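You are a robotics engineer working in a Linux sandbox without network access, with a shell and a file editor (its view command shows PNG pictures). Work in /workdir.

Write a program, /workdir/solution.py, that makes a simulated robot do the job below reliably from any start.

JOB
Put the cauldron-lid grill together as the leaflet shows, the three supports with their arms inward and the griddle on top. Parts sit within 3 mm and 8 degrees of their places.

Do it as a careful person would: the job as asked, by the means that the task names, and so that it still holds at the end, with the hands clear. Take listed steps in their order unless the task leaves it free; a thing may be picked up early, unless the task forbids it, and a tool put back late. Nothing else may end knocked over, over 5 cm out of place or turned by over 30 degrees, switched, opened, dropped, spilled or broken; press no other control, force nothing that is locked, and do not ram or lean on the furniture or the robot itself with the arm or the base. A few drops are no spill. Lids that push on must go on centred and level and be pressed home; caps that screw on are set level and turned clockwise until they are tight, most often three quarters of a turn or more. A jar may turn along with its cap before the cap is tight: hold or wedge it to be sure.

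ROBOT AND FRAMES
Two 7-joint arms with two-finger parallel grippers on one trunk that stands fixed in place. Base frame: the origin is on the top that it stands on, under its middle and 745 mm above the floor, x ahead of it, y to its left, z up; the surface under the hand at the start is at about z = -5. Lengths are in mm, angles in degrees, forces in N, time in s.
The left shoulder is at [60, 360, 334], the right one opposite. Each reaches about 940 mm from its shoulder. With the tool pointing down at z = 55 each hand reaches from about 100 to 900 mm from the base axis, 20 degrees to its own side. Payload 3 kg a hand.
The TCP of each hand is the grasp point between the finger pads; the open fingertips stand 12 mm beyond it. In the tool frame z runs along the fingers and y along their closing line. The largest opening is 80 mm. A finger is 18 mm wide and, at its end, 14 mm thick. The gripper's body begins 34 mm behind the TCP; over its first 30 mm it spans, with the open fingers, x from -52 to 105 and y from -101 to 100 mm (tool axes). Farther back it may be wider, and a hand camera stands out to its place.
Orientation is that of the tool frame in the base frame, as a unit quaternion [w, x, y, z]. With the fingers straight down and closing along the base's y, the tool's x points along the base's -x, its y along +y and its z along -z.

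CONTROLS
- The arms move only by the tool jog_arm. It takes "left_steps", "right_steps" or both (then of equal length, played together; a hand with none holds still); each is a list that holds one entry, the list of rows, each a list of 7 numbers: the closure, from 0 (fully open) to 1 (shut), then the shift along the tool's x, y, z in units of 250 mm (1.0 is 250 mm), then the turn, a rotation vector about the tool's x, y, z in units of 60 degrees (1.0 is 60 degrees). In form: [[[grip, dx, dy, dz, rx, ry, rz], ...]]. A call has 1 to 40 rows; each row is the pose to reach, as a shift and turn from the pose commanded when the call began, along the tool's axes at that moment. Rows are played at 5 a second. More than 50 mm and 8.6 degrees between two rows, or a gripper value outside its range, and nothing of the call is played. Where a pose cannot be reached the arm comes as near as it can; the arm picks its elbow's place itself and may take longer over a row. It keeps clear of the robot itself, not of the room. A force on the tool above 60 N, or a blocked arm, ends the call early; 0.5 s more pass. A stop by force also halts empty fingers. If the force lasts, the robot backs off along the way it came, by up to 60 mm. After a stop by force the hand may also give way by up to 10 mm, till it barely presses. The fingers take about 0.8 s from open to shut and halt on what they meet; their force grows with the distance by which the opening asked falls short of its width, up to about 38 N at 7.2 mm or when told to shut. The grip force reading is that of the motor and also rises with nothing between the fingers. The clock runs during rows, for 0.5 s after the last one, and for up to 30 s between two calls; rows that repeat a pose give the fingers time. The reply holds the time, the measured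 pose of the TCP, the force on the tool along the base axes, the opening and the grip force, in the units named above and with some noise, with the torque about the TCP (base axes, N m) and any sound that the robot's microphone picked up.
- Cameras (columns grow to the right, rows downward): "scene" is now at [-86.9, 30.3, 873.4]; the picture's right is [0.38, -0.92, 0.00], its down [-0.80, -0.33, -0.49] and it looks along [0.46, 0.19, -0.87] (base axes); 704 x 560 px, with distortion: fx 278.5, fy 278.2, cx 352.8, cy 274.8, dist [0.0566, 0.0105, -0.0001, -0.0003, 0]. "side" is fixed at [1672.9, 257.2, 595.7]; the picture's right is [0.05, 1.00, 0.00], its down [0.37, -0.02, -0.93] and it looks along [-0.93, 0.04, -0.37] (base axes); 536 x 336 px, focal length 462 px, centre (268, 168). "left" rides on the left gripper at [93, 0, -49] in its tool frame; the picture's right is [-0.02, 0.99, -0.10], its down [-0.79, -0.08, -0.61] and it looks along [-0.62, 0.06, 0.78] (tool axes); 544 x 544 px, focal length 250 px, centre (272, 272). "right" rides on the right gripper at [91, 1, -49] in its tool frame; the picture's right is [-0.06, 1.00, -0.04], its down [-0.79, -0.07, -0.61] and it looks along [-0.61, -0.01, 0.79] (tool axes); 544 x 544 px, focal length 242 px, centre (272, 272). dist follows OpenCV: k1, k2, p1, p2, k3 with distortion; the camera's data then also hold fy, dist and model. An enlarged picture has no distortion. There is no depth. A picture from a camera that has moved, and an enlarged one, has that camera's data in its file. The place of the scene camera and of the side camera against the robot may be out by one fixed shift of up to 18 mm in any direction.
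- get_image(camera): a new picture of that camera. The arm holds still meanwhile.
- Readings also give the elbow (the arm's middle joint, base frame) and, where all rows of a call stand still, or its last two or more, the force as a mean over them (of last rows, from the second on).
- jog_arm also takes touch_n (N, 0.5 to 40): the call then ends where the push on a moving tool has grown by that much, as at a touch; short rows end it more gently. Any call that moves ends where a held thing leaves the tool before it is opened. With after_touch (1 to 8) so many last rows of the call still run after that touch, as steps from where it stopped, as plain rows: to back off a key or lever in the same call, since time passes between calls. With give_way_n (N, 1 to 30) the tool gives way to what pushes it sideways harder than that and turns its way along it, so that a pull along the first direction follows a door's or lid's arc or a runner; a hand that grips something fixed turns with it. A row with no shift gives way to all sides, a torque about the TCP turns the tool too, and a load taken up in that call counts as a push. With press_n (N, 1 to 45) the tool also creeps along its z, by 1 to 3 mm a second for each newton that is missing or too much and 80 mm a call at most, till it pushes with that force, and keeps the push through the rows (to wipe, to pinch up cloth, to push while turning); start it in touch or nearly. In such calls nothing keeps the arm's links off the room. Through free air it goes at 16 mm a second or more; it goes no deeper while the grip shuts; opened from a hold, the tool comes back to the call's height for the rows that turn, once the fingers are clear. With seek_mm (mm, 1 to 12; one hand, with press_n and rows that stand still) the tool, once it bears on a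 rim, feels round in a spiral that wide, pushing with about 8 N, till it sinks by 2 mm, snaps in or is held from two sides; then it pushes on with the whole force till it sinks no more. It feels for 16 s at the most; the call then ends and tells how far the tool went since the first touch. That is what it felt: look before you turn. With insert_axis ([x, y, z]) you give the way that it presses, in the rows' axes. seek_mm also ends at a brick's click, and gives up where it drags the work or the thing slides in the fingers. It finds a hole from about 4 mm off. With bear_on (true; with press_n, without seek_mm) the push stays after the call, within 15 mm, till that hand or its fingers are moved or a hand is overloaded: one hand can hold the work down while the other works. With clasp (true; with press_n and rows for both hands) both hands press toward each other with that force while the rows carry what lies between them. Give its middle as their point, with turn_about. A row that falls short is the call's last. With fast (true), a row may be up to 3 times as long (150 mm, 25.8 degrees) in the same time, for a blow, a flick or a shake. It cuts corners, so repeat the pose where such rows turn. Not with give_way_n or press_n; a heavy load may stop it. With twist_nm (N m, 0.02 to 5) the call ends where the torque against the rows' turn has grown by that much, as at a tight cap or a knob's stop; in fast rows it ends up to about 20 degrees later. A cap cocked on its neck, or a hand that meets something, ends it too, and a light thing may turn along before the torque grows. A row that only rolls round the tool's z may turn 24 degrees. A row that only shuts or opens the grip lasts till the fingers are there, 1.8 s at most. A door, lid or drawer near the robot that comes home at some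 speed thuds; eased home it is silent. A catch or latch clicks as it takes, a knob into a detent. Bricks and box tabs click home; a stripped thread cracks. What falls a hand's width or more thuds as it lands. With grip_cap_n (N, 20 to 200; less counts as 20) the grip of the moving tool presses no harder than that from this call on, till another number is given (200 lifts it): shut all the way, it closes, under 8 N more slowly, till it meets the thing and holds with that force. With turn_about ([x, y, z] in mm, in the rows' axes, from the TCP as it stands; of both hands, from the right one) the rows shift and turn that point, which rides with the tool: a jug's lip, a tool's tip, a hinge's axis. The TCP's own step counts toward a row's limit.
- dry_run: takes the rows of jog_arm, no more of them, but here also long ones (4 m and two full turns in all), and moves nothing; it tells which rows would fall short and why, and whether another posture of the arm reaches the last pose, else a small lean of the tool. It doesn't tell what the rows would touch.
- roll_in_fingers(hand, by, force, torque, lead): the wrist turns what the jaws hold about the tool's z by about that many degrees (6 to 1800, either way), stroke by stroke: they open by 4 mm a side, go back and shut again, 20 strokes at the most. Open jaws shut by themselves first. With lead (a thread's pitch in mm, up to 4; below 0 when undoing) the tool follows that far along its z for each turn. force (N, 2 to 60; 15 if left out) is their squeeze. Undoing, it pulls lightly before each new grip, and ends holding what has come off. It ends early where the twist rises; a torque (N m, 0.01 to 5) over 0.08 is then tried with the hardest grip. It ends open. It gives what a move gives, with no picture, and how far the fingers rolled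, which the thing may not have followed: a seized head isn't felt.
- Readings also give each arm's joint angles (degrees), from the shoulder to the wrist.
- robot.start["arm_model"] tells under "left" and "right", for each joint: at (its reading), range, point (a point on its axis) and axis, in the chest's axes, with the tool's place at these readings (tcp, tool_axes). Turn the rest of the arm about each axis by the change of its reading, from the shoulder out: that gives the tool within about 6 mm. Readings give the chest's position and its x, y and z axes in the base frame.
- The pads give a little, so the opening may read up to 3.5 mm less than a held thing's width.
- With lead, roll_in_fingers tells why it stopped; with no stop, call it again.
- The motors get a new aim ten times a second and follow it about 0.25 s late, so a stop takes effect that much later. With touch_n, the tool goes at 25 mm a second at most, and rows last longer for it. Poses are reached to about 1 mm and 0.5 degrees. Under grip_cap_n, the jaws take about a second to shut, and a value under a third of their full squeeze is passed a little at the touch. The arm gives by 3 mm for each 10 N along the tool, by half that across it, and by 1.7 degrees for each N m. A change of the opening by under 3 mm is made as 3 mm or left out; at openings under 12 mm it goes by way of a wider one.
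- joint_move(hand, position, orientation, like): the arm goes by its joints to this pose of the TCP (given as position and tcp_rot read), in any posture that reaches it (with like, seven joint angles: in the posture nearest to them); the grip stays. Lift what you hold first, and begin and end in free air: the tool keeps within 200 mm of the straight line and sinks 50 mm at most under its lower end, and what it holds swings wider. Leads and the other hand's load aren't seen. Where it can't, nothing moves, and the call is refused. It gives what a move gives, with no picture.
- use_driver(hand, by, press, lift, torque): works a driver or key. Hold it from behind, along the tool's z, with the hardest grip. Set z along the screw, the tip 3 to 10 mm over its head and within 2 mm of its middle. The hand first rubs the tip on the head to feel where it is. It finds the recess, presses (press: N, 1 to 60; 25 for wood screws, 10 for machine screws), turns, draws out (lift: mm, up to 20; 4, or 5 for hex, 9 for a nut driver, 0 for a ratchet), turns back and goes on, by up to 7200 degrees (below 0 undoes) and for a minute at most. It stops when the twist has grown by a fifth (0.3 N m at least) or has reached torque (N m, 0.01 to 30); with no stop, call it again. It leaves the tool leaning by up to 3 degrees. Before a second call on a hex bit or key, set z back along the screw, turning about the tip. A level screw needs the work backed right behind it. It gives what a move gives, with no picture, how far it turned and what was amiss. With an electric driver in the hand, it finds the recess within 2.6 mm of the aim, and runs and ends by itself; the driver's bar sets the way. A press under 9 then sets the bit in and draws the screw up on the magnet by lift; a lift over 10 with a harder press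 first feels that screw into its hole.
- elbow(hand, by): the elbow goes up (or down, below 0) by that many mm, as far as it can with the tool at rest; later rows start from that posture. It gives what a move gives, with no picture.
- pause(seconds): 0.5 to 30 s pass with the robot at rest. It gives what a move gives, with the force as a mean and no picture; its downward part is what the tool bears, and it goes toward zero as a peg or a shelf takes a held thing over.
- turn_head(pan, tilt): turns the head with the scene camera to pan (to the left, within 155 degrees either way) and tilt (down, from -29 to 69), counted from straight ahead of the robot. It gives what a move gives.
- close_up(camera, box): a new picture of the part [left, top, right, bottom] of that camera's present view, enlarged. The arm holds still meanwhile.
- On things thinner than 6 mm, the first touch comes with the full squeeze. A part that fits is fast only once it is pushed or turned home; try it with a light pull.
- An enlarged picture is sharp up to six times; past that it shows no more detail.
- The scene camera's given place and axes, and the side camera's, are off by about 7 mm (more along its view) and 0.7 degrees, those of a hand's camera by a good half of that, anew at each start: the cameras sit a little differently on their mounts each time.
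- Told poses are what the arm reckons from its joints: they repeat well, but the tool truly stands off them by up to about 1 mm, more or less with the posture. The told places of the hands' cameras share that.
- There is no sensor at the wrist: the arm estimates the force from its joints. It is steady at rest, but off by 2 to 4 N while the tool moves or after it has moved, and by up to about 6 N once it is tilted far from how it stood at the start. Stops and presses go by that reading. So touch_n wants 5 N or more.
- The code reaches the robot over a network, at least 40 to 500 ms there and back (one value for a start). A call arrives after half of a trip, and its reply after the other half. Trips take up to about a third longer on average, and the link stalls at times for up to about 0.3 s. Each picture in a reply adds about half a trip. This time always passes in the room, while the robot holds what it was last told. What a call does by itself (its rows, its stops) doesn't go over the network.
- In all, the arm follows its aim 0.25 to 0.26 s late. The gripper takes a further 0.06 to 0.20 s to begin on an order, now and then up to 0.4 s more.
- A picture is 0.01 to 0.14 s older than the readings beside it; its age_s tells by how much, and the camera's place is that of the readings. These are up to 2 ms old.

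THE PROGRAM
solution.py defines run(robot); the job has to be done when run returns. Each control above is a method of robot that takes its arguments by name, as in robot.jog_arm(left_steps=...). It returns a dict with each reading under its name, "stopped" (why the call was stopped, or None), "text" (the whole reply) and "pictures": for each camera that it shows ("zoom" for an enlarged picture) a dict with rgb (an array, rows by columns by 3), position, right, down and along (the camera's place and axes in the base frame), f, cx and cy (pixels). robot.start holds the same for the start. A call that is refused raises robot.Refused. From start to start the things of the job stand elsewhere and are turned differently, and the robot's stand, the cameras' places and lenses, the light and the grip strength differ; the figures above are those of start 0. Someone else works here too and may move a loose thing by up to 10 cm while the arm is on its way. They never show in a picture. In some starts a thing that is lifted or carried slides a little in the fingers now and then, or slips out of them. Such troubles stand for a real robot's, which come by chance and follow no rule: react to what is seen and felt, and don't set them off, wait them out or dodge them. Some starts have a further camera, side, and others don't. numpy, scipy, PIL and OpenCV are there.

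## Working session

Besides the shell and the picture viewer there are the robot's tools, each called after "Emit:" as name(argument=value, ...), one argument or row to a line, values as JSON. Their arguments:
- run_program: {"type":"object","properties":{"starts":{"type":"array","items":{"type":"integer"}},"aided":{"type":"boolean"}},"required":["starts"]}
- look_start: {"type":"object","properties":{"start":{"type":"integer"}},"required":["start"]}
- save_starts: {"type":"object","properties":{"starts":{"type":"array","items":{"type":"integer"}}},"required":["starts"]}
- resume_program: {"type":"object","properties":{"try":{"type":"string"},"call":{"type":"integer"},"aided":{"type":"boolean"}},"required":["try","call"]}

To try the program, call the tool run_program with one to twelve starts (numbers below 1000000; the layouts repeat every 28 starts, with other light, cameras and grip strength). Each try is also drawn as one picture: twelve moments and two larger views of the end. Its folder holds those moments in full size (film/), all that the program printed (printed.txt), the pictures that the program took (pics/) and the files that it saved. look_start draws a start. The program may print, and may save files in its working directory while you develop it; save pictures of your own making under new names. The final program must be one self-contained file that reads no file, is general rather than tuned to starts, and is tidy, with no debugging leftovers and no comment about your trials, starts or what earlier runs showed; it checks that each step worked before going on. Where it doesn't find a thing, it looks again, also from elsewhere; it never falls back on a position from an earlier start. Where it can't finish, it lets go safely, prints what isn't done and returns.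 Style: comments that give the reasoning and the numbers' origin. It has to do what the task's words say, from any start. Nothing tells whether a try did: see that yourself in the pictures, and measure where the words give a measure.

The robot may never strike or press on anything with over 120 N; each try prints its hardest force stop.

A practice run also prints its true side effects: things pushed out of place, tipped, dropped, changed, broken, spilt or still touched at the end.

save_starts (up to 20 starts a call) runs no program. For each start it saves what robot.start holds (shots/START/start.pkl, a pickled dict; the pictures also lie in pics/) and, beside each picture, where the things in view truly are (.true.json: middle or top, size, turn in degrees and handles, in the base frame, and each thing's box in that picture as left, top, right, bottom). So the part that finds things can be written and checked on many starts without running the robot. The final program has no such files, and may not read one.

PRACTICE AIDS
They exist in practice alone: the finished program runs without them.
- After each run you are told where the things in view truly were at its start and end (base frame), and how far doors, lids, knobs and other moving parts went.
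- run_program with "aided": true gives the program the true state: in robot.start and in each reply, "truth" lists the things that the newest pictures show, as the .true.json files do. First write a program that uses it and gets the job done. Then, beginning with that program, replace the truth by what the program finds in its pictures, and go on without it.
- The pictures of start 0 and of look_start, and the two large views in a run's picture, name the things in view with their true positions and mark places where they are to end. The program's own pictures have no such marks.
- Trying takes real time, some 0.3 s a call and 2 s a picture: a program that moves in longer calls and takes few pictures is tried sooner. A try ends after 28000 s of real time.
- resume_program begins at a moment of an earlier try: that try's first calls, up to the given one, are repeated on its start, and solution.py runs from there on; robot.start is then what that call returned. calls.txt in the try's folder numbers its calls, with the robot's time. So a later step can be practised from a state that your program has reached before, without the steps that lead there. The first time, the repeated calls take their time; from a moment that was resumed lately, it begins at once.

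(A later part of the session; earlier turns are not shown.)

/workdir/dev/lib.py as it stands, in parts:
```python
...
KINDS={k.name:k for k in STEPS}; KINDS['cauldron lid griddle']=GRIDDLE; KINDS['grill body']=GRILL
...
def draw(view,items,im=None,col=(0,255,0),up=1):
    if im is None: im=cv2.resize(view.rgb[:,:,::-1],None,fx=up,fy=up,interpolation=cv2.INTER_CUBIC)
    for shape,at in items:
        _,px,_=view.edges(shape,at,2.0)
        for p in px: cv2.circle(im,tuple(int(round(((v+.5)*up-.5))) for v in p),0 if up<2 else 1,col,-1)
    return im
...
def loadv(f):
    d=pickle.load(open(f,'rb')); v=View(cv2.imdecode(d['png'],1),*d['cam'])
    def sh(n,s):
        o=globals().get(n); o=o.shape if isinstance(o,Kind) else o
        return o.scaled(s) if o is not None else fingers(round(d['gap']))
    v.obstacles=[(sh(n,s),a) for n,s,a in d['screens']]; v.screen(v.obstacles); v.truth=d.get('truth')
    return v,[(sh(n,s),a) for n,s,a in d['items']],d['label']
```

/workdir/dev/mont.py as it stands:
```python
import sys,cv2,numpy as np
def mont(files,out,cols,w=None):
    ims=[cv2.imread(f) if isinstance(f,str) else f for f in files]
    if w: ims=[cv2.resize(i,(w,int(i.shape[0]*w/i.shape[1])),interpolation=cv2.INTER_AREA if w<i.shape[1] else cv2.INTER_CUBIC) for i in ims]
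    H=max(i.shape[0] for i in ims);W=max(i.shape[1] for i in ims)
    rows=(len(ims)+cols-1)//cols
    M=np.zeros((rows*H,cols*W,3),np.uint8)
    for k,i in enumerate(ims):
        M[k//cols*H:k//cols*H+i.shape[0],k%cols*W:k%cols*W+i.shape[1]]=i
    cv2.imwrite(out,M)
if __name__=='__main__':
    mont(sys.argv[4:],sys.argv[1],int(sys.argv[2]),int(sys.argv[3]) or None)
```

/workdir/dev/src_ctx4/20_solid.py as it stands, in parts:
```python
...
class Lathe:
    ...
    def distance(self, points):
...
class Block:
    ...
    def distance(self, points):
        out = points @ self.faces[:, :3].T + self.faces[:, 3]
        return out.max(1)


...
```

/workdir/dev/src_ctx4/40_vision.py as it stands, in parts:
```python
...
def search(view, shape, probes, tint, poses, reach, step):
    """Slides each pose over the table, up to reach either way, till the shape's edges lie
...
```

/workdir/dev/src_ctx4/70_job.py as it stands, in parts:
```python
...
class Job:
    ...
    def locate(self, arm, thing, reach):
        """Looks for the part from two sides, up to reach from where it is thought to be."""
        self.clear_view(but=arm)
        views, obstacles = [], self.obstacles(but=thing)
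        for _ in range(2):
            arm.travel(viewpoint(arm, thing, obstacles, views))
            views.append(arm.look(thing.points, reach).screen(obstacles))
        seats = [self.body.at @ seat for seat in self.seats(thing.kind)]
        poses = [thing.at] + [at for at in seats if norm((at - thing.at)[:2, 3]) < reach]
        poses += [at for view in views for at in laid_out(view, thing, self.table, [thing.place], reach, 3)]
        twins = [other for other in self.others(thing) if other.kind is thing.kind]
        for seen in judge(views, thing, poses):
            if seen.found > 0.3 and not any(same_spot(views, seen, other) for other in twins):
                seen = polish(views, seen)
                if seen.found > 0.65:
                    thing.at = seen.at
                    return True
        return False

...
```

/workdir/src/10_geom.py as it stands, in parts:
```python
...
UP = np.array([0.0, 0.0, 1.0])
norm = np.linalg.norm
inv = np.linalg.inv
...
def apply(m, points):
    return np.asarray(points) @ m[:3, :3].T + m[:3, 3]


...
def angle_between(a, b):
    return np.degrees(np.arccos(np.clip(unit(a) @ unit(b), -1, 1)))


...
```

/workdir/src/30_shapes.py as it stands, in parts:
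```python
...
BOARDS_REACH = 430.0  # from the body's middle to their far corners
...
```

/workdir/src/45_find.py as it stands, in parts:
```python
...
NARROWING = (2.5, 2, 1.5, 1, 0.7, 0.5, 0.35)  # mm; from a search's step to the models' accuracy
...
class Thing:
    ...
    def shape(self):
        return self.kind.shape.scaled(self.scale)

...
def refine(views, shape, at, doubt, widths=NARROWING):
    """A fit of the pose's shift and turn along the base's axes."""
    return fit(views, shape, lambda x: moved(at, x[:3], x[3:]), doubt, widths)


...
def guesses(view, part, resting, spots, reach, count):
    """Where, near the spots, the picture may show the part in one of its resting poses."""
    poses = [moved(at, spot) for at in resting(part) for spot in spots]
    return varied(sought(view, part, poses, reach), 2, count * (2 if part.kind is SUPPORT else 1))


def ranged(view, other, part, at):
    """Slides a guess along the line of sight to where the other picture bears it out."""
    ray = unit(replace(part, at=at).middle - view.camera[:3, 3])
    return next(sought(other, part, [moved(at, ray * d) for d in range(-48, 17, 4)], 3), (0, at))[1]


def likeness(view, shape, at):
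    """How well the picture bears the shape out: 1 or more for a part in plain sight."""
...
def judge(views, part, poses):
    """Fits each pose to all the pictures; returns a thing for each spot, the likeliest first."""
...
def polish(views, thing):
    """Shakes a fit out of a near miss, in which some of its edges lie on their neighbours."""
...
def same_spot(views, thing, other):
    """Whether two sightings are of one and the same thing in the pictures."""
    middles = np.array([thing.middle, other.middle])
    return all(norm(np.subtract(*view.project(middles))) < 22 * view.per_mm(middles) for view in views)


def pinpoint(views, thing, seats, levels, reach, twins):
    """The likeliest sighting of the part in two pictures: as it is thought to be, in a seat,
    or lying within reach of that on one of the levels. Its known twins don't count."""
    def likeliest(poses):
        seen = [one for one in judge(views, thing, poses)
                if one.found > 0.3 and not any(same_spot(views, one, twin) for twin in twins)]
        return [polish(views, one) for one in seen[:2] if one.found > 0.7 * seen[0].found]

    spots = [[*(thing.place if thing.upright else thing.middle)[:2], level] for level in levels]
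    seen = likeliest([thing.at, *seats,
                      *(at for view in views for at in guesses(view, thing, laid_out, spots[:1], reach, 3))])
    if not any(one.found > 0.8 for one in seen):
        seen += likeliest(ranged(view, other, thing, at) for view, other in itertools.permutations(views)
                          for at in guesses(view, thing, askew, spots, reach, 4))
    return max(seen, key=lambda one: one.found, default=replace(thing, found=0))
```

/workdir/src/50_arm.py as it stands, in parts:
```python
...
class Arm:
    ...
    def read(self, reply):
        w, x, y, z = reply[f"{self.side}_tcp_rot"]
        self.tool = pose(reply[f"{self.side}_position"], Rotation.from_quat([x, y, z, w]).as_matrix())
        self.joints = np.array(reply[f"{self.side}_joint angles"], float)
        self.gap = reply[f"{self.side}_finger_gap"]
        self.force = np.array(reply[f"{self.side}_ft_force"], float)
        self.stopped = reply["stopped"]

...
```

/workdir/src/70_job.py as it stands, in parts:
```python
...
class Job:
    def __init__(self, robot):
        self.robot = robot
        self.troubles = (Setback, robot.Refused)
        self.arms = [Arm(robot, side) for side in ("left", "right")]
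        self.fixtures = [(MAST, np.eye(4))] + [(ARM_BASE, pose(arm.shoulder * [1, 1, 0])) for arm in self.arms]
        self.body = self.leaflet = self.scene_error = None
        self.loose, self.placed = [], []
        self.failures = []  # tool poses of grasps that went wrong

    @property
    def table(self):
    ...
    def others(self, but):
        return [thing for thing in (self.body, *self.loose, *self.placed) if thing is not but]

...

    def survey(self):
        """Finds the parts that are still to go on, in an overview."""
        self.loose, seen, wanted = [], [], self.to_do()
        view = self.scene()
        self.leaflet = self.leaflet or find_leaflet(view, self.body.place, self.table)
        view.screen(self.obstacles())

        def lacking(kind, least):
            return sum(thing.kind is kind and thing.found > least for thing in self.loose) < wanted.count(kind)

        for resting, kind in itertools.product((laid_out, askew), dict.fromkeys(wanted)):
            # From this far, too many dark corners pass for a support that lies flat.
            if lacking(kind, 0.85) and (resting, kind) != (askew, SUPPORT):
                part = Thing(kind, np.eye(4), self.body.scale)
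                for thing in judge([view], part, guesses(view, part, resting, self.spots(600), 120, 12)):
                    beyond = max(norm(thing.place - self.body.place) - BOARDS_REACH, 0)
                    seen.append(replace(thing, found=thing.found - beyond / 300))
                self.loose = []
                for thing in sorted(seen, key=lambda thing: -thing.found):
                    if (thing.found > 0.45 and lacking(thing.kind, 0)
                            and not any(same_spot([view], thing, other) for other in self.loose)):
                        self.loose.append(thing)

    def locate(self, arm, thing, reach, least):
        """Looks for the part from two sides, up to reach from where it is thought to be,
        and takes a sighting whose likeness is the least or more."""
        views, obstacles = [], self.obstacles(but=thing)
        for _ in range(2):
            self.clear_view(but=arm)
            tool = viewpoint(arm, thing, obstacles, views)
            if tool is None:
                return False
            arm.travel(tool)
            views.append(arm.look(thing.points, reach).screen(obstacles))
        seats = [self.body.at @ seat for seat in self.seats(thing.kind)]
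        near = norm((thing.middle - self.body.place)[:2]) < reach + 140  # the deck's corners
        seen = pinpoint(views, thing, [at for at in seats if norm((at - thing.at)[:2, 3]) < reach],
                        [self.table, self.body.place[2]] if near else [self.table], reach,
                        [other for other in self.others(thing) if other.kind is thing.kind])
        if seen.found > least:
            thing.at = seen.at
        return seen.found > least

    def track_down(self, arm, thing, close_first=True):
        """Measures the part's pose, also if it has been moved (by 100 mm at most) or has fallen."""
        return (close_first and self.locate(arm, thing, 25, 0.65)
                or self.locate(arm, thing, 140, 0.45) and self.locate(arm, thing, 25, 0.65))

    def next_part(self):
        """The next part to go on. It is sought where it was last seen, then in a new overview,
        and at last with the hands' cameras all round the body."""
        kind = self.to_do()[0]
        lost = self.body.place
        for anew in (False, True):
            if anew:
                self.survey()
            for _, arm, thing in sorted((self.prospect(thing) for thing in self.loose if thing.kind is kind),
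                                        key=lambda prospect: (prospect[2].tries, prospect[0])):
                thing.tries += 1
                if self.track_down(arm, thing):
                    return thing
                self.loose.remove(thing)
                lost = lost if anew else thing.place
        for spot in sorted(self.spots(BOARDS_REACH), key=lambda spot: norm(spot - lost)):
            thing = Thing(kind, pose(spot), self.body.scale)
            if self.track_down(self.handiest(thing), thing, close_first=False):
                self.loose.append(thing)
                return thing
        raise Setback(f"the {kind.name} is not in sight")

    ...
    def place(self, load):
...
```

```bash
cd /workdir; grep -v '^$' runs/024_start22/printed.txt | sed -n '1,/STEP burner head/p' | grep -E "find|survey|calibrated|fit scene" | cut -c1-260; cat dev/gm.py dev/lib.py dev/t3.py; ls runs/024_start22 | head -20
```

```text
[  68] calibrated left [ 3.33 -0.62  3.82] [ 0.49  0.33 -0.39] body [510.22 115.72  42.73] [   0.08   -0.03 -174.1 ] 1.0654
[ 108] calibrated right [-3.13 -0.52 -3.25] [0.24 0.01 0.01] body [510.29 115.51  43.6 ] [   0.07   -0.06 -174.16] 1.0648
[ 125]   fit scene [] found 0.70 [-0.14 -0.01  0.2 ] [0.13 0.08 0.03] 
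[ 125]   fit scene [] found 0.70 [-0. -0. -0.] [0. 0. 0.] 
[ 154]   find drip pan [] [0.68] 0.68 [799.2 254.1  -0.6] tilt 0; 0.30 [255.8 -34.4  -1.8] tilt 1; off 
[ 158]   find burner head [] [0.84] 0.84 [138.8  88.7   5.1] tilt 2; 0.68 [287.4 159.1   1.4] tilt 2; off 
[ 158]   find flame ring [] [1.1] 1.10 [214.2 156.9  -1.3] tilt 0; 0.43 [ 780.9 -400.6    0.8] tilt 4; off 
[ 159]   find burner cap [] [1.28] 1.28 [144.2  92.4  -0.4] tilt 3; 0.55 [263.1  -8.8   0.9] tilt 4; off 
[ 184]   find lid support [] [1.05] 1.05 [876.9  68.8   0.7] tilt 6; 0.97 [756.6  49.4  -0. ] tilt 5; 0.79 [ 814.8 -409.3    1. ] tilt 3; 0.75 [817.2  61.4   0.6] tilt 4; off 
[ 187]   find griddle [] [0.95] 0.95 [255.7 -11.3   2.1] tilt 2; 0.21 [261.5 -31.9  -2. ] tilt 0; off 
[ 238]   find drip pan [] [0.68] 0.68 [802.3 255.   -3.5] tilt 1; 0.39 [257.8 -11.9  30.1] tilt 28; off 
[ 314]   find burner head [] [0.93] 0.93 [146.2  95.4   1.8] tilt 17; 0.69 [ 290.9 -188.9    2.3] tilt 19; off 
[ 314] survey 1 [(' cap', 1.28), ('ring', 1.1), ('port', 1.05), ('port', 0.97), ('ddle', 0.95), ('port', 0.75), ('head', 0.69), (' pan', 0.68)] leaflet True
[ 342]   find drip pan [2, 3] [0.77, 0.88] 0.82 [798.1 252.6   0.1] tilt 0; 0.13 [777.8 245.2   0.1] tilt 2; off [ 0. -0. -1.]
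[ 399]   find drip pan [9, 10] [1.16, 1.23] 1.19 [510.7 114.9  43.2] tilt 0; off [ 1. -0. -1.]
exec(open('/workdir/dev/lib.py').read())
# gm.py cols width run:n ... brightened montage with overlay
cols,w=int(sys.argv[1]),int(sys.argv[2]); ims=[]
for a in sys.argv[3:]:
    r,ns=a.split(':')
    for n in ns.split(','):
        v,it,l=loadv('/workdir/runs/%s/v%03d.pkl'%(r,int(n)))
        im=(255*(v.rgb[:,:,::-1]/255.)**0.55).astype(np.uint8).copy()
        for s,at in it:
            for p in v.edges(s,at,3.0)[1]: cv2.circle(im,(int(p[0]*8),int(p[1]*8)),7,(0,255,0),-1,cv2.LINE_AA,3)
        cv2.putText(im,'%s %s %s'%(r[4:],n,l),(5,22),0,.7,(255,255,0),2)
        ims.append(cv2.resize(im,(w,w),interpolation=cv2.INTER_AREA))
while len(ims)%cols: ims.append(ims[0]*0)
cv2.imwrite('/tmp/m.png',np.vstack([np.hstack(ims[i:i+cols]) for i in range(0,len(ims),cols)]))
import sys,glob,pickle,time,re
sys.path.insert(0,'/workdir/dev')
for _f in sorted(glob.glob('/workdir/src/[1-9]*.py')):
    exec(compile(open(_f).read(),_f,'exec'))
from mont import mont
np.set_printoptions(precision=2,suppress=True,linewidth=160)
KINDS={k.name:k for k in STEPS}; KINDS['cauldron lid griddle']=GRIDDLE; KINDS['grill body']=GRILL
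def mosaics(starts=None):
    fs=sorted(glob.glob('/workdir/runs/01[012]_start*/data.pkl'),key=lambda f:int(re.findall(r'start(\d+)',f)[0]))
    for f in fs:
        s=int(re.findall(r'start(\d+)',f)[0])
        if starts and s not in starts: continue
        d=pickle.load(open(f,'rb'))
        yield s,View(*d["view"]),d.get("truth0",d["truth"])
def draw(view,items,im=None,col=(0,255,0),up=1):
    if im is None: im=cv2.resize(view.rgb[:,:,::-1],None,fx=up,fy=up,interpolation=cv2.INTER_CUBIC)
    for shape,at in items:
        _,px,_=view.edges(shape,at,2.0)
        for p in px: cv2.circle(im,tuple(int(round(((v+.5)*up-.5))) for v in p),0 if up<2 else 1,col,-1)
    return im
def corrected(v,truth):
    b=find_body(v); t=[t for t in truth if t['name']=='grill body'][0]
    k=t['size'][1]/208; table=t['foot_top_z'][0]
    c=apply(pose(t['centre'],[0,0,t['yaw']]),[0,4.2,0]); true=pose([c[0],c[1],table+50*k],[0,0,t['yaw']])
    f,seen=refine([v],BODY.scaled(k),b.at,[15,15,15,.7,.7,2],(4,3,2,1.5,1,.7))
    v.camera=true@inv(seen)@v.camera
    return true,k,table
def crop(view,pts,m=30,up=3):
    px=view.project(pts); lo=np.clip(px.min(0)-m,0,view.size).astype(int); hi=np.clip(px.max(0)+m,0,view.size).astype(int)
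    w=View(view.rgb[lo[1]:hi[1],lo[0]:hi[0]],view.camera,view.f,view.centre-lo); w.screens=view.screens
    return w
def loadv(f):
    d=pickle.load(open(f,'rb')); v=View(cv2.imdecode(d['png'],1),*d['cam'])
    def sh(n,s):
        o=globals().get(n); o=o.shape if isinstance(o,Kind) else o
        return o.scaled(s) if o is not None else fingers(round(d['gap']))
    v.obstacles=[(sh(n,s),a) for n,s,a in d['screens']]; v.screen(v.obstacles); v.truth=d.get('truth')
    return v,[(sh(n,s),a) for n,s,a in d['items']],d['label']
exec(open('/workdir/dev/lib.py').read())
import resource
cv2.setNumThreads(1)
starts=[int(a) for a in sys.argv[1:]]
for s,v,truth in mosaics(starts):
    t0=time.time(); b,k,table=corrected(v,truth); c=b[:3,3]
    lf=find_leaflet(v,c,table)
    print(s,'%.0fs'%(time.time()-t0),'L' if lf else '-',end=' ')
    v.screen([(BODY.scaled(k),b),(MAST,np.eye(4)),(ARM_BASE,pose([60,360,0])),(ARM_BASE,pose([60,-360,0]))]+([(lf.shape,lf.at)] if lf else []))
    mids=[[*c[:2]+[x,y],table] for x in range(-480,481,240) for y in range(-480,481,240) if np.hypot(x,y)<600]
    for resting in (laid_out,askew):
      t0=time.time()
      for kind in (GRIDDLE,PAN,SUPPORT,HEAD,RING,CAP):
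        part=Thing(kind,np.eye(4),k); t1=time.time()
        th=judge([v],part,guesses(v,part,resting,mids,120,12))
        T=[np.array(t['centre']) for t in truth if KINDS.get(t['name']) is kind]
        A=[np.array(t['centre']) for t in truth if KINDS.get(t['name'])]
        out=[]
        for x in th[:len(T)+1]:
            P=x.shape.points; cc=apply(x.at,(P.min(0)+P.max(0))/2)
            d=min(norm(cc-t) for t in T)
            o=min(norm(v.project(cc)-v.project(t)) for t in A)<30
            out.append('%.2f%s'%(x.found,'(%.0f)'%d if d<22 else 'o' if o else 'X'))
        print('',kind.name[-3:],*out,'%.0fs'%(time.time()-t1),end=';')
      print(flush=True)
print(resource.getrusage(resource.RUSAGE_SELF).ru_maxrss/1e3)
calls.txt
film
film.png
pics
printed.txt
solution.py
v001.pkl
v002.pkl
v003.pkl
v004.pkl
v005.pkl
v006.pkl
v007.pkl
v008.pkl
v009.pkl
v010.pkl
v011.pkl
v012.pkl
v013.pkl
v014.pkl
```

```bash
cd /workdir && python3 dev/gm.py 4 400 024_start22:11,12,13,14,17,18,21,22
```

```text
(no output)
```

View /tmp/m.png

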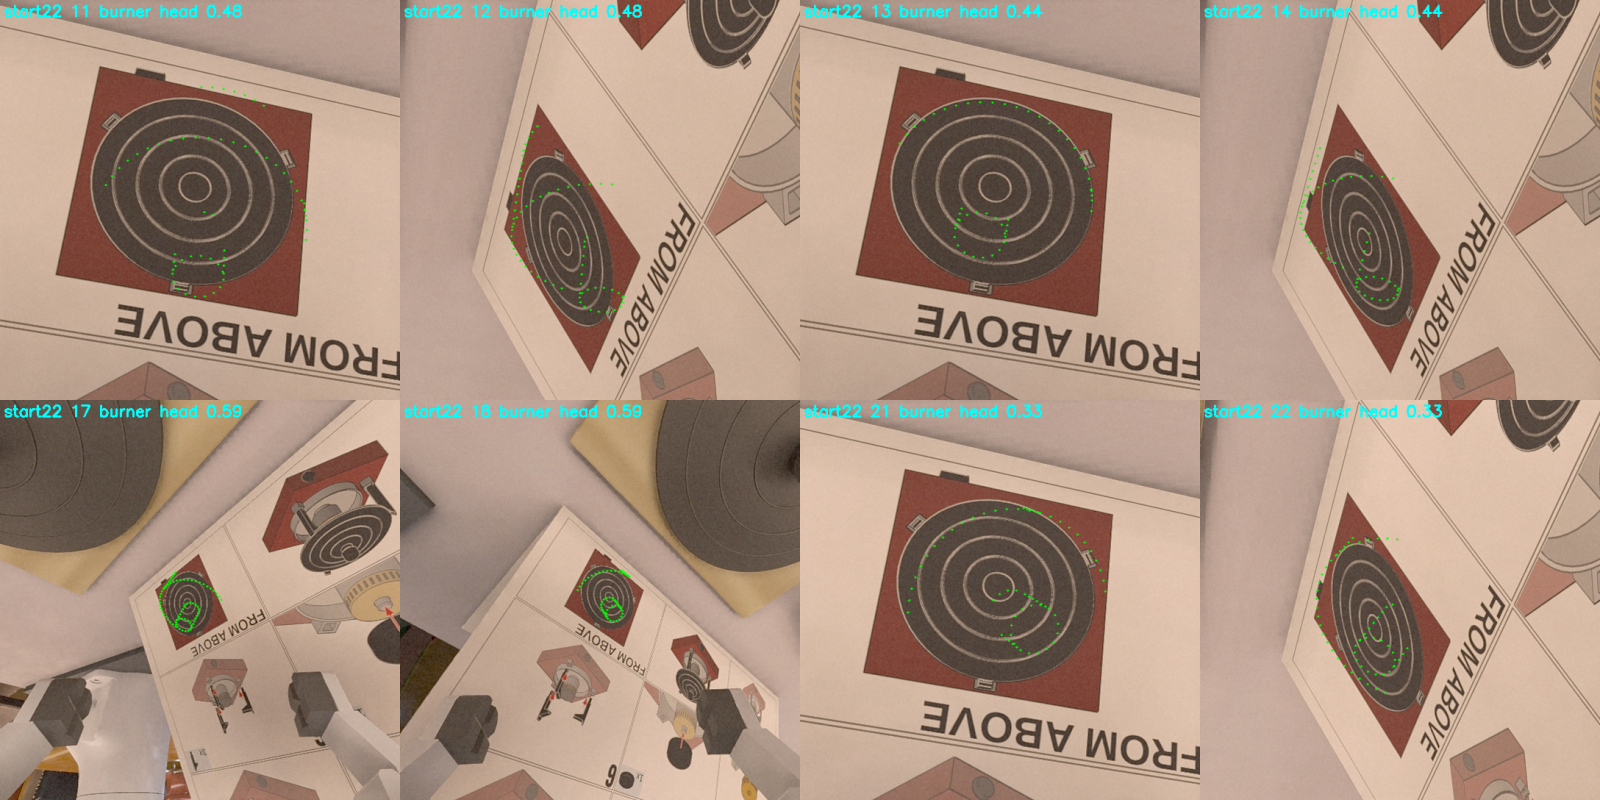

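```bash
cd /workdir && cat > /tmp/a.py <<'E'
exec(open('/workdir/dev/lib.py').read())
v,it,l=loadv('runs/024_start22/v001.pkl')
im=draw(v,it)
cv2.imwrite('/tmp/o.png',(255*(im/255.)**0.7).astype(np.uint8)[200:1000,400:1600])
E
python3 /tmp/a.py
```

```text
(no output)
```

View /tmp/o.png

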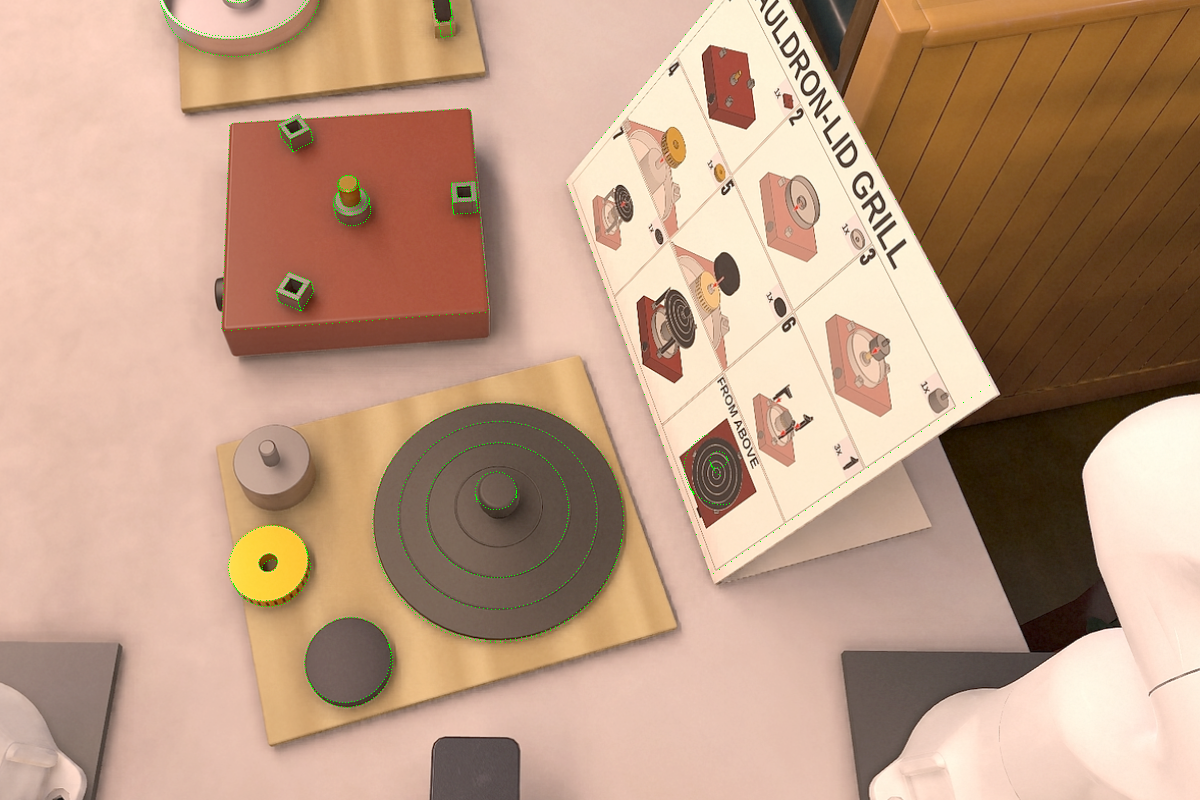

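```bash
cd /workdir && cat > /tmp/s.py <<'E'
import glob,re,collections,numpy as np
T=collections.defaultdict(list);F=collections.defaultdict(list)
for f in sorted(glob.glob('runs/02[2-4]_start*/printed.txt')):
    L=[l for l in open(f) if l.strip()]
    for i,l in enumerate(L):
        m=re.search(r'find ([a-z ]+) \[(\d+), \d+\] \[(.*?)\] ([\d.]+) .*off \[(.*?)\]',l)
        if not m: continue
        s=float(m[4]); off=np.array([float(x) for x in m[5].split()])
        p=re.search(r'polished ([\d.]+) -> ([\d.]+).*off \[(.*?)\]',L[i+1])
        if p and p[1]==m[4]: s=float(p[2]); off=np.array([float(x) for x in p[3].split()])
        (T if np.linalg.norm(off)<5 else F)[m[1]].append((s,f[5:16].split('/')[0],int(m[2]),int(np.linalg.norm(off))))
for k in T:
    print(k,len(T[k]),'median %.2f'%np.median([t[0] for t in T[k]]),'\n  T',sorted(T[k])[:8],'\n  F',sorted(F[k])[::-1][:8])
E
python3 /tmp/s.py; grep -h survey runs/02[2-4]_start*/printed.txt | cut -c1-200
```

```text
drip pan 46 median 0.94 
  T [(0.64, '023_start47', 4, 1), (0.66, '023_start47', 2, 2), (0.79, '024_start8', 2, 1), (0.79, '024_start8', 4, 1), (0.8, '023_start36', 2, 0), (0.8, '023_start36', 4, 0), (0.8, '024_start21', 9, 0), (0.8, '024_start21', 11, 0)] 
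  F []
burner head 45 median 0.99 
  T [(0.8, '023_start27', 11, 1), (0.8, '023_start47', 13, 2), (0.83, '023_start47', 21, 3), (0.84, '022_start21', 14, 2), (0.84, '024_start21', 13, 2), (0.85, '024_start15', 18, 1), (0.86, '022_start20', 11, 1), (0.86, '022_start23', 11, 1)] 
  F [(0.69, '024_start22', 21, 344), (0.67, '024_start22', 39, 342), (0.67, '024_start22', 35, 344), (0.67, '024_start22', 31, 342), (0.67, '024_start22', 23, 341), (0.66, '024_start22', 27, 344), (0.61, '024_start22', 13, 344), (0.6, '024_start22', 41, 339)]
flame ring 46 median 1.17 
  T [(0.79, '022_start25', 36, 0), (0.79, '022_start25', 38, 0), (0.88, '023_start27', 21, 1), (0.92, '023_start25', 21, 1), (0.94, '024_start25', 21, 1), (0.98, '022_start20', 28, 1), (1.0, '022_start25', 33, 1), (1.01, '023_start36', 23, 0)] 
  F [(0.13, '022_start20', 24, 51), (0.12, '022_start20', 26, 18)]
burner cap 42 median 1.23 
  T [(1.02, '024_start6', 31, 2), (1.09, '022_start19', 40, 1), (1.11, '023_start47', 41, 2), (1.11, '024_start14', 31, 2), (1.12, '022_start14', 31, 1), (1.14, '022_start24', 39, 3), (1.14, '023_start36', 41, 2), (1.15, '024_start14', 39, 1)] 
  F []
lid support 167 median 1.10 
  T [(0.51, '022_start23', 64, 4), (0.57, '022_start23', 51, 3), (0.83, '022_start14', 50, 1), (0.84, '022_start21', 53, 2), (0.87, '022_start14', 48, 2), (0.88, '022_start24', 74, 1), (0.9, '022_start14', 69, 1), (0.9, '022_start21', 55, 1)] 
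  F [(0.59, '022_start20', 58, 29), (0.56, '022_start25', 74, 5), (0.54, '024_start6', 49, 40), (0.53, '022_start24', 51, 11), (0.51, '022_start24', 70, 24), (0.51, '022_start20', 60, 8), (0.49, '022_start21', 49, 45), (0.48, '022_start21', 64, 41)]
griddle 29 median 0.96 
  T [(0.87, '024_start14', 78, 1), (0.88, '024_start14', 71, 1), (0.88, '024_start15', 87, 1), (0.89, '023_start53', 74, 1), (0.9, '024_start15', 83, 1), (0.91, '023_start36', 73, 1), (0.92, '022_start20', 146, 1), (0.92, '023_start19', 78, 0)] 
  F []
[ 298] survey 1 [(' cap', 1.14), ('port', 1.09), (' pan', 1.07), ('port', 1.07), ('ring', 1.05), ('ddle', 1.03), ('port', 1.02), ('head', 0.89)] leaflet True
[ 286] survey 1 [('port', 1.21), ('port', 1.18), ('port', 1.17), ('ring', 1.1), ('head', 0.98), (' cap', 0.89), ('ddle', 0.86), (' pan', 0.75)] leaflet True
[ 301] survey 1 [(' cap', 1.17), ('port', 1.11), ('port', 1.1), ('port', 1.08), ('ring', 0.98), (' pan', 0.94), ('ddle', 0.9), ('head', 0.69)] leaflet True
[ 268] survey 1 [('port', 1.18), (' cap', 1.16), ('port', 1.16), ('port', 1.13), (' pan', 0.98), ('ring', 0.95), ('ddle', 0.91), ('head', 0.84)] leaflet False
[ 293] survey 1 [('ring', 1.29), (' cap', 1.17), ('port', 1.11), ('port', 1.1), ('port', 1.07), (' pan', 0.96), ('ddle', 0.78), ('head', 0.64)] leaflet True
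[ 290] survey 1 [(' cap', 1.2), ('port', 1.17), ('port', 1.17), ('port', 1.16), ('ddle', 1.02), ('ring', 1.01), (' pan', 0.89), ('head', 0.79)] leaflet True
[ 282] survey 1 [('port', 1.19), ('port', 1.17), ('port', 1.16), ('ddle', 0.97), ('head', 0.96), (' cap', 0.91), ('ring', 0.81), (' pan', 0.79)] leaflet True
[ 285] survey 1 [('port', 1.21), ('port', 1.19), ('port', 1.18), ('ring', 1.12), ('head', 0.97), (' cap', 0.91), ('ddle', 0.85), (' pan', 0.75)] leaflet True
[ 237] survey 1 [('port', 1.19), ('port', 1.17), ('port', 1.15), ('ddle', 0.96), ('head', 0.95), (' pan', 0.93), (' cap', 0.92), ('ring', 0.81)] leaflet True
[ 293] survey 1 [('port', 1.22), ('port', 1.21), ('port', 1.2), (' cap', 1.19), ('ddle', 0.94), (' pan', 0.93), ('head', 0.8), ('ring', 0.76)] leaflet True
[ 293] survey 1 [('port', 1.22), ('port', 1.21), ('port', 1.21), (' pan', 1.14), (' cap', 1.13), ('ring', 0.96), ('ddle', 0.88), ('head', 0.82)] leaflet True
[ 296] survey 1 [('port', 1.23), ('port', 1.2), ('port', 1.2), ('ring', 1.07), (' cap', 0.93), ('ddle', 0.91), (' pan', 0.86), ('head', 0.86)] leaflet True
[ 320] survey 1 [('port', 1.22), ('port', 1.22), ('port', 1.2), (' pan', 1.01), ('ddle', 1.0), ('ring', 0.98), ('head', 0.96), (' cap', 0.88)] leaflet True
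[ 301] survey 1 [(' cap', 1.14), ('port', 1.08), ('port', 1.07), (' pan', 1.07), ('ring', 1.04), ('ddle', 1.02), ('port', 1.01), ('head', 0.89)] leaflet True
[ 285] survey 1 [(' cap', 1.19), ('port', 1.13), ('port', 1.12), ('ring', 1.08), ('port', 1.07), ('ddle', 0.9), ('head', 0.8), (' pan', 0.71)] leaflet True
[ 309] survey 1 [('port', 1.18), (' cap', 1.16), ('port', 1.16), ('port', 1.13), ('ring', 0.96), ('head', 0.84), ('ddle', 0.82), (' pan', 0.68)] leaflet True
[ 314] survey 1 [(' cap', 1.28), ('ring', 1.1), ('port', 1.05), ('port', 0.97), ('ddle', 0.95), ('port', 0.75), ('head', 0.69), (' pan', 0.68)] leaflet True
[ 244] survey 1 [('port', 1.2), ('port', 1.18), ('port', 1.16), ('ddle', 0.97), ('head', 0.95), (' pan', 0.94), (' cap', 0.9), ('ring', 0.81)] leaflet True
[ 225] survey 1 [(' cap', 1.32), ('port', 1.07), ('port', 1.05), (' pan', 1.04), ('port', 1.01), ('ring', 0.98), ('head', 0.94), ('ddle', 0.92)] leaflet True
[ 231] survey 1 [('port', 1.19), ('port', 1.17), ('port', 1.14), (' cap', 1.07), (' pan', 1.05), ('ddle', 0.97), ('ring', 0.94), ('head', 0.89)] leaflet True
[ 303] survey 1 [('port', 1.21), ('port', 1.21), ('port', 1.2), (' cap', 1.17), ('ring', 1.12), (' pan', 1.08), ('ddle', 0.9), ('head', 0.68)] leaflet True
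```

```bash
cd /workdir && grep -v '^$' runs/023_start47/printed.txt | sed -n '1,/STEP burner head/p' | grep -E "find drip|fit|held|polish" | cut -c1-200; grep -h "fit pick" runs/02[0-4]_start*/printed.txt | awk '{print $NF}' | sort -n | head -20 | tr '\n' ' '; python3 dev/gm.py 3 540 023_start47:2,3,6 024_start8:2,3 024_start21:9
```

```text
[ 163]   fit scene [] found 0.72 [ 0.44  0.08 -0.61] [0.04 0.02 0.01] 
[ 163]   fit scene [] found 0.72 [ 0.  0. -0.] [0. 0. 0.] 
[ 189]   find drip pan [] [0.86] 0.86 [275.7  -9.4  -2.5] tilt 0; 0.33 [769.7 302.9  -1. ] tilt 1; off 
[ 335]   find drip pan [2, 3] [0.98, 0.34] 0.66 [276.8 -10.9  -0.9] tilt 0; off [-0.  1. -2.]
[ 342]   find drip pan [4, 5] [0.87, 0.42] 0.64 [276.9 -10.9  -0.6] tilt 0; off [-0.  1. -1.]
[ 355]   fit sight_body [6] found 0.79 [-0.02 -0.18 -0.12] [0.03 0.01 0.02] 
[ 364]   fit pick [7] found 0.74 [ 0.26 -0.94 -0.22] [ 0.01 -0.01 -0.  ] like 1.04
[ 374]   held drip pan 8 first 0.80 best 0.80 [-0.58  0.27 -0.24] [-0.14  0.26 -0.  ]
[ 379]   held drip pan 9 first 0.80 best 0.80 [ 0.01 -0.   -0.  ] [ 0. -0. -0.]
[ 383]   held drip pan 10 first 0.83 best 0.83 [-0.01  0.02  0.01] [ 0.02 -0.02 -0.  ]
[ 409]   find drip pan [11, 12] [0.8, 1.01] 0.90 [490.4  98.5  39.7] tilt 0; off [ 0.  1. -1.]
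0.09 0.09 0.12 0.14 0.20 0.21 0.31 0.71 0.79 0.80 0.80 0.81 0.82 0.83 0.84 0.84 0.84 0.86 0.86 0.86 
```

View /tmp/m.png

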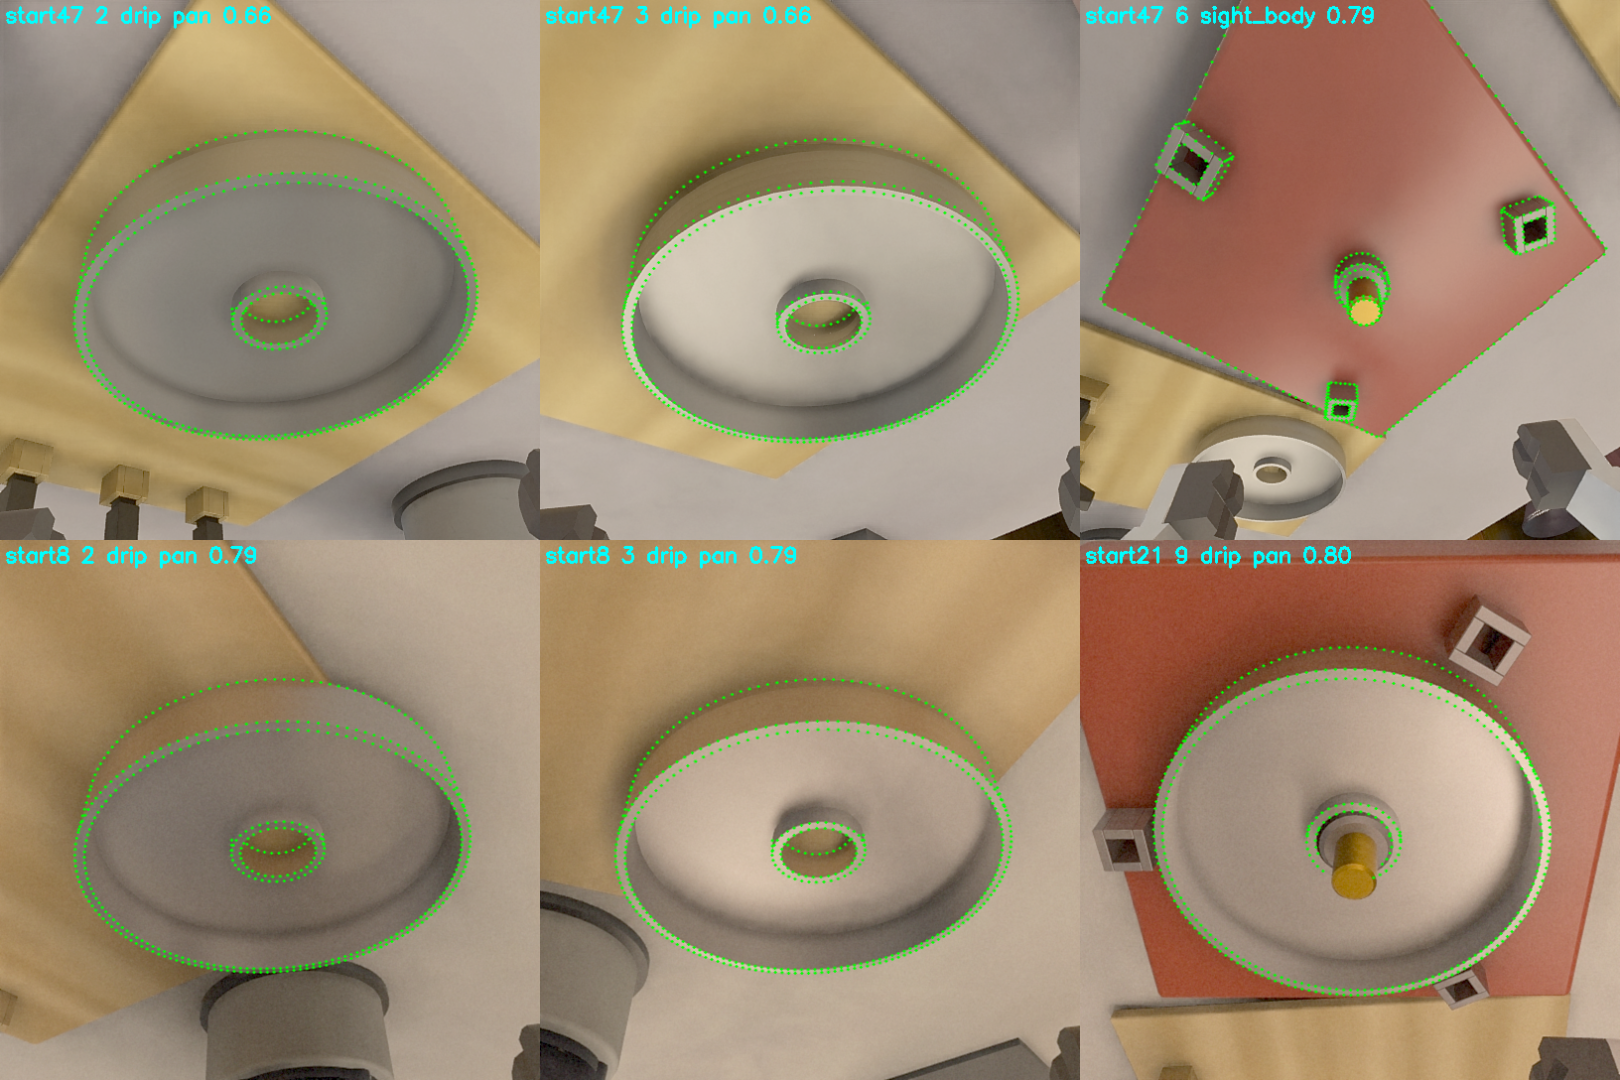

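```bash
cd /workdir; cat > dev/t13.py <<'E'
exec(open('/workdir/dev/lib.py').read())
import collections
cv2.setNumThreads(1)
T=collections.defaultdict(list);F=collections.defaultdict(list)
for f in sorted(glob.glob('runs/02[2-4]_start*/printed.txt')):
    L=[l for l in open(f) if l.strip()]
    for i,l in enumerate(L):
        m=re.search(r'find ([a-z ]+) \[(\d+), \d+\] \[(.*?)\] ([\d.]+) .*off \[(.*?)\]',l)
        if not m or float(m[4])>0.9 or float(m[4])<0.3: continue
        d=f.rsplit('/',1)[0]; n=int(m[2])
        (a,it,_),(b,_,_)=loadv(d+'/v%03d.pkl'%n),loadv(d+'/v%03d.pkl'%(n+1))
        t=polish([a,b],Thing(KINDS[m[1]],it[0][1],it[0][0].scale,float(m[4])))
        P=t.shape.points; c=apply(t.at,(P.min(0)+P.max(0))/2)
        off=min([norm(c-x['centre']) for x in b.truth or [] if x['name'].endswith(t.kind.name)],default=999)
        s=np.mean([max(likeness(v,t.shown,at) for at in (t.at,refine([v],t.shown,t.at,[1,1,1,.01,.01,.01],NARROWING[2:])[1])) for v in (a,b)])
        (T if off<5 else F)[m[1]].append((round(float(s),2),round(float(t.found),2),d[6:],n,int(off)))
for k in T:
    print(k,len(T[k]),'\n  T',sorted(T[k])[:6],'\n  F',sorted(F[k])[::-1][:8])
E
time python3 dev/t13.py
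```

```text
drip pan 21 
  T [(0.8, 0.8, '23_start36', 2, 0), (0.8, 0.8, '23_start36', 4, 0), (0.81, 0.79, '24_start8', 2, 1), (0.81, 0.79, '24_start8', 4, 1), (0.85, 0.83, '22_start20', 2, 0), (0.86, 0.84, '22_start24', 2, 1)] 
  F []
burner head 16 
  T [(0.83, 0.8, '23_start27', 11, 1), (0.88, 0.86, '22_start25', 18, 1), (0.89, 0.85, '24_start15', 18, 1), (0.89, 0.88, '22_start24', 11, 1), (0.93, 0.83, '23_start47', 21, 2), (0.93, 0.86, '24_start8', 13, 1)] 
  F [(0.7, 0.69, '24_start22', 21, 344), (0.69, 0.66, '24_start22', 27, 344), (0.68, 0.67, '24_start22', 35, 344), (0.68, 0.67, '24_start22', 23, 341), (0.67, 0.67, '24_start22', 39, 341), (0.67, 0.67, '24_start22', 31, 342), (0.62, 0.6, '24_start22', 41, 339), (0.62, 0.59, '24_start22', 17, 339)]
lid support 17 
  T [(0.67, 0.62, '22_start23', 51, 3), (0.84, 0.84, '22_start23', 64, 1), (0.86, 0.84, '22_start21', 53, 2), (0.87, 0.87, '22_start14', 48, 2), (0.88, 0.83, '22_start14', 50, 1), (0.88, 0.88, '22_start24', 74, 1)] 
  F [(0.6, 0.59, '22_start20', 58, 29), (0.57, 0.54, '22_start20', 60, 9), (0.56, 0.56, '22_start25', 74, 5), (0.54, 0.54, '24_start6', 49, 40), (0.54, 0.53, '22_start24', 51, 12), (0.54, 0.53, '22_start21', 51, 8), (0.52, 0.51, '22_start24', 70, 24), (0.49, 0.49, '22_start21', 49, 45)]
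burner cap 6 
  T [(1.28, 1.25, '23_start47', 33, 1), (1.3, 1.2, '22_start25', 48, 2), (1.3, 1.25, '23_start25', 31, 2), (1.31, 1.28, '22_start19', 31, 0), (1.31, 1.31, '23_start19', 31, 0), (1.32, 1.3, '24_start25', 31, 1)] 
  F []
flame ring 3 
  T [(0.93, 0.79, '22_start25', 38, 0), (0.96, 0.79, '22_start25', 36, 0), (1.03, 0.88, '23_start27', 21, 1)] 
  F []
griddle 6 
  T [(0.91, 0.88, '24_start15', 87, 1), (0.91, 0.9, '24_start15', 83, 1), (0.92, 0.89, '24_start14', 78, 0), (0.93, 0.93, '23_start25', 78, 1), (0.94, 0.88, '24_start14', 71, 1), (0.95, 0.89, '23_start53', 74, 0)] 
  F []
real	1m49.390s
user	1m49.053s
sys	0m0.213s
```

```bash
cd /workdir && cat dev/ed.py && python3 - <<'E'
exec(open('/workdir/dev/ed.py').read())
import re
p='src/45_find.py'; s=open(p).read()
i=s.index('def pinpoint(')
s=s[:i]+'''def eased(views, thing):
    """Scores a sighting anew, with each picture allowed the millimetre by which the arm's pose may be out."""
    scores = [likeness(view, thing.shown,
                       refine([view], thing.shown, thing.at, [1, 1, 1, 0.01, 0.01, 0.01], NARROWING[2:])[1])
              for view in views]
    return replace(thing, found=max(thing.found, np.mean(scores)))


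def pinpoint(views, thing, seats, levels, reach, possible):
    """The likeliest possible sighting of the part in two pictures: as it is thought to be,
    in a seat, or lying within reach of that on one of the levels."""
    def likeliest(poses):
        seen = [one for one in judge(views, thing, poses) if one.found > 0.3 and possible(one)]
        return [eased(views, polish(views, one)) for one in seen[:2] if one.found > 0.7 * seen[0].found]

    spots = [[*(thing.place if thing.upright else thing.middle)[:2], level] for level in levels]
    seen = likeliest([thing.at, *seats,
                      *(at for view in views for at in guesses(view, thing, laid_out, spots[:1], reach, 3))])
    if not any(one.found > 0.8 for one in seen):
        seen += likeliest(ranged(view, other, thing, at) for view, other in itertools.permutations(views)
                          for at in guesses(view, thing, askew, spots, reach, 4))
    return max(seen, key=lambda one: one.found, default=replace(thing, found=0))


'''
open(p,'w').write(s)

p='src/70_job.py'; s=open(p).read()
def rep(a,b):
    global s
    assert s.count(a)==1,a
    s=s.replace(a,b)
rep('''        self.failures = []  # tool poses of grasps that went wrong
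''','''        self.failures = []  # tool poses of grasps that went wrong
        self.doubted = []  # sightings that have led to nothing
''')
rep('''    def survey(self):
''','''    def possible(self, views, thing, known):
        """Whether a sighting is neither one of the known things nor a drawing on the leaflet."""
        if self.leaflet and self.leaflet.shape.distance(apply(inv(self.leaflet.at), thing.points)).min() < -12:
            return False
        return not any(same_spot(views, thing, other) for other in known)

    def survey(self):
''')
rep('''        for resting, kind in itertools.product((laid_out, askew), dict.fromkeys(wanted)):
''','''        def handicap(thing):
            """Far, tilted and already doubted sightings have to be clearer than others."""
            return (max(norm(thing.place - self.body.place) - BOARDS_REACH, 0) / 300
                    + angle_between(thing.at[:3, 2], UP) / 250
                    + sum(0.2 for old in self.doubted if old.kind is thing.kind and same_spot([view], thing, old)))

        for resting, kind in itertools.product((laid_out, askew), dict.fromkeys(wanted)):
''')
rep('''                for thing in judge([view], part, guesses(view, part, resting, self.spots(600), 120, 12)):
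                    beyond = max(norm(thing.place - self.body.place) - BOARDS_REACH, 0)
                    seen.append(replace(thing, found=thing.found - beyond / 300))
''','''                seen += [replace(thing, found=thing.found - handicap(thing))
                         for thing in judge([view], part, guesses(view, part, resting, self.spots(600), 120, 12))]
''')
rep('''                    if (thing.found > 0.45 and lacking(thing.kind, 0)
                            and not any(same_spot([view], thing, other) for other in self.loose)):
''','''                    if thing.found > 0.42 and lacking(thing.kind, 0) and self.possible([view], thing, self.loose):
''')
rep('''        seen = pinpoint(views, thing, [at for at in seats if norm((at - thing.at)[:2, 3]) < reach],
                        [self.table, self.body.place[2]] if near else [self.table], reach,
                        [other for other in self.others(thing) if other.kind is thing.kind])
''','''        twins = [other for other in self.others(thing) if other.kind is thing.kind]
        seen = pinpoint(views, thing, [at for at in seats if norm((at - thing.at)[:2, 3]) < reach],
                        [self.table, self.body.place[2]] if near else [self.table], reach,
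                        lambda one: self.possible(views, one, twins))
''')
rep('''                thing.tries += 1
                if self.track_down(arm, thing):
                    return thing
                self.loose.remove(thing)
''','''                thing.tries += 1
                if thing.tries < (3 if thing.found < 0.8 else 9) and self.track_down(arm, thing):
                    return thing
                self.loose.remove(thing)
                self.doubted.append(thing)
''')
rep('''            thing.at = seen.at
''','''            thing.at, thing.found = seen.at, seen.found
''')
open(p,'w').write(s)
E
sed -n '/def next_part/,/raise Setback/p' src/70_job.py
```

```text
def sub(f,a,b):
    s=open(f).read(); assert s.count(a)==1,(f,a,s.count(a)); open(f,'w').write(s.replace(a,b))
def between(f,a,b,new):
    s=open(f).read(); i=s.index(a); j=s.index(b,i+1) if b else len(s); open(f,'w').write(s[:i]+new+s[j:])
    def next_part(self):
        """The next part to go on. It is sought where it was last seen, then in a new overview,
        and at last with the hands' cameras all round the body."""
        kind = self.to_do()[0]
        lost = self.body.place
        for anew in (False, True):
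            if anew:
                self.survey()
            for _, arm, thing in sorted((self.prospect(thing) for thing in self.loose if thing.kind is kind),
                                        key=lambda prospect: (prospect[2].tries, prospect[0])):
                thing.tries += 1
                if thing.tries < (3 if thing.found < 0.8 else 9) and self.track_down(arm, thing):
                    return thing
                self.loose.remove(thing)
                self.doubted.append(thing)
                lost = lost if anew else thing.place
        for spot in sorted(self.spots(BOARDS_REACH), key=lambda spot: norm(spot - lost)):
            thing = Thing(kind, pose(spot), self.body.scale)
            if self.track_down(self.handiest(thing), thing, close_first=False):
                self.loose.append(thing)
                return thing
        raise Setback(f"the {kind.name} is not in sight")
```

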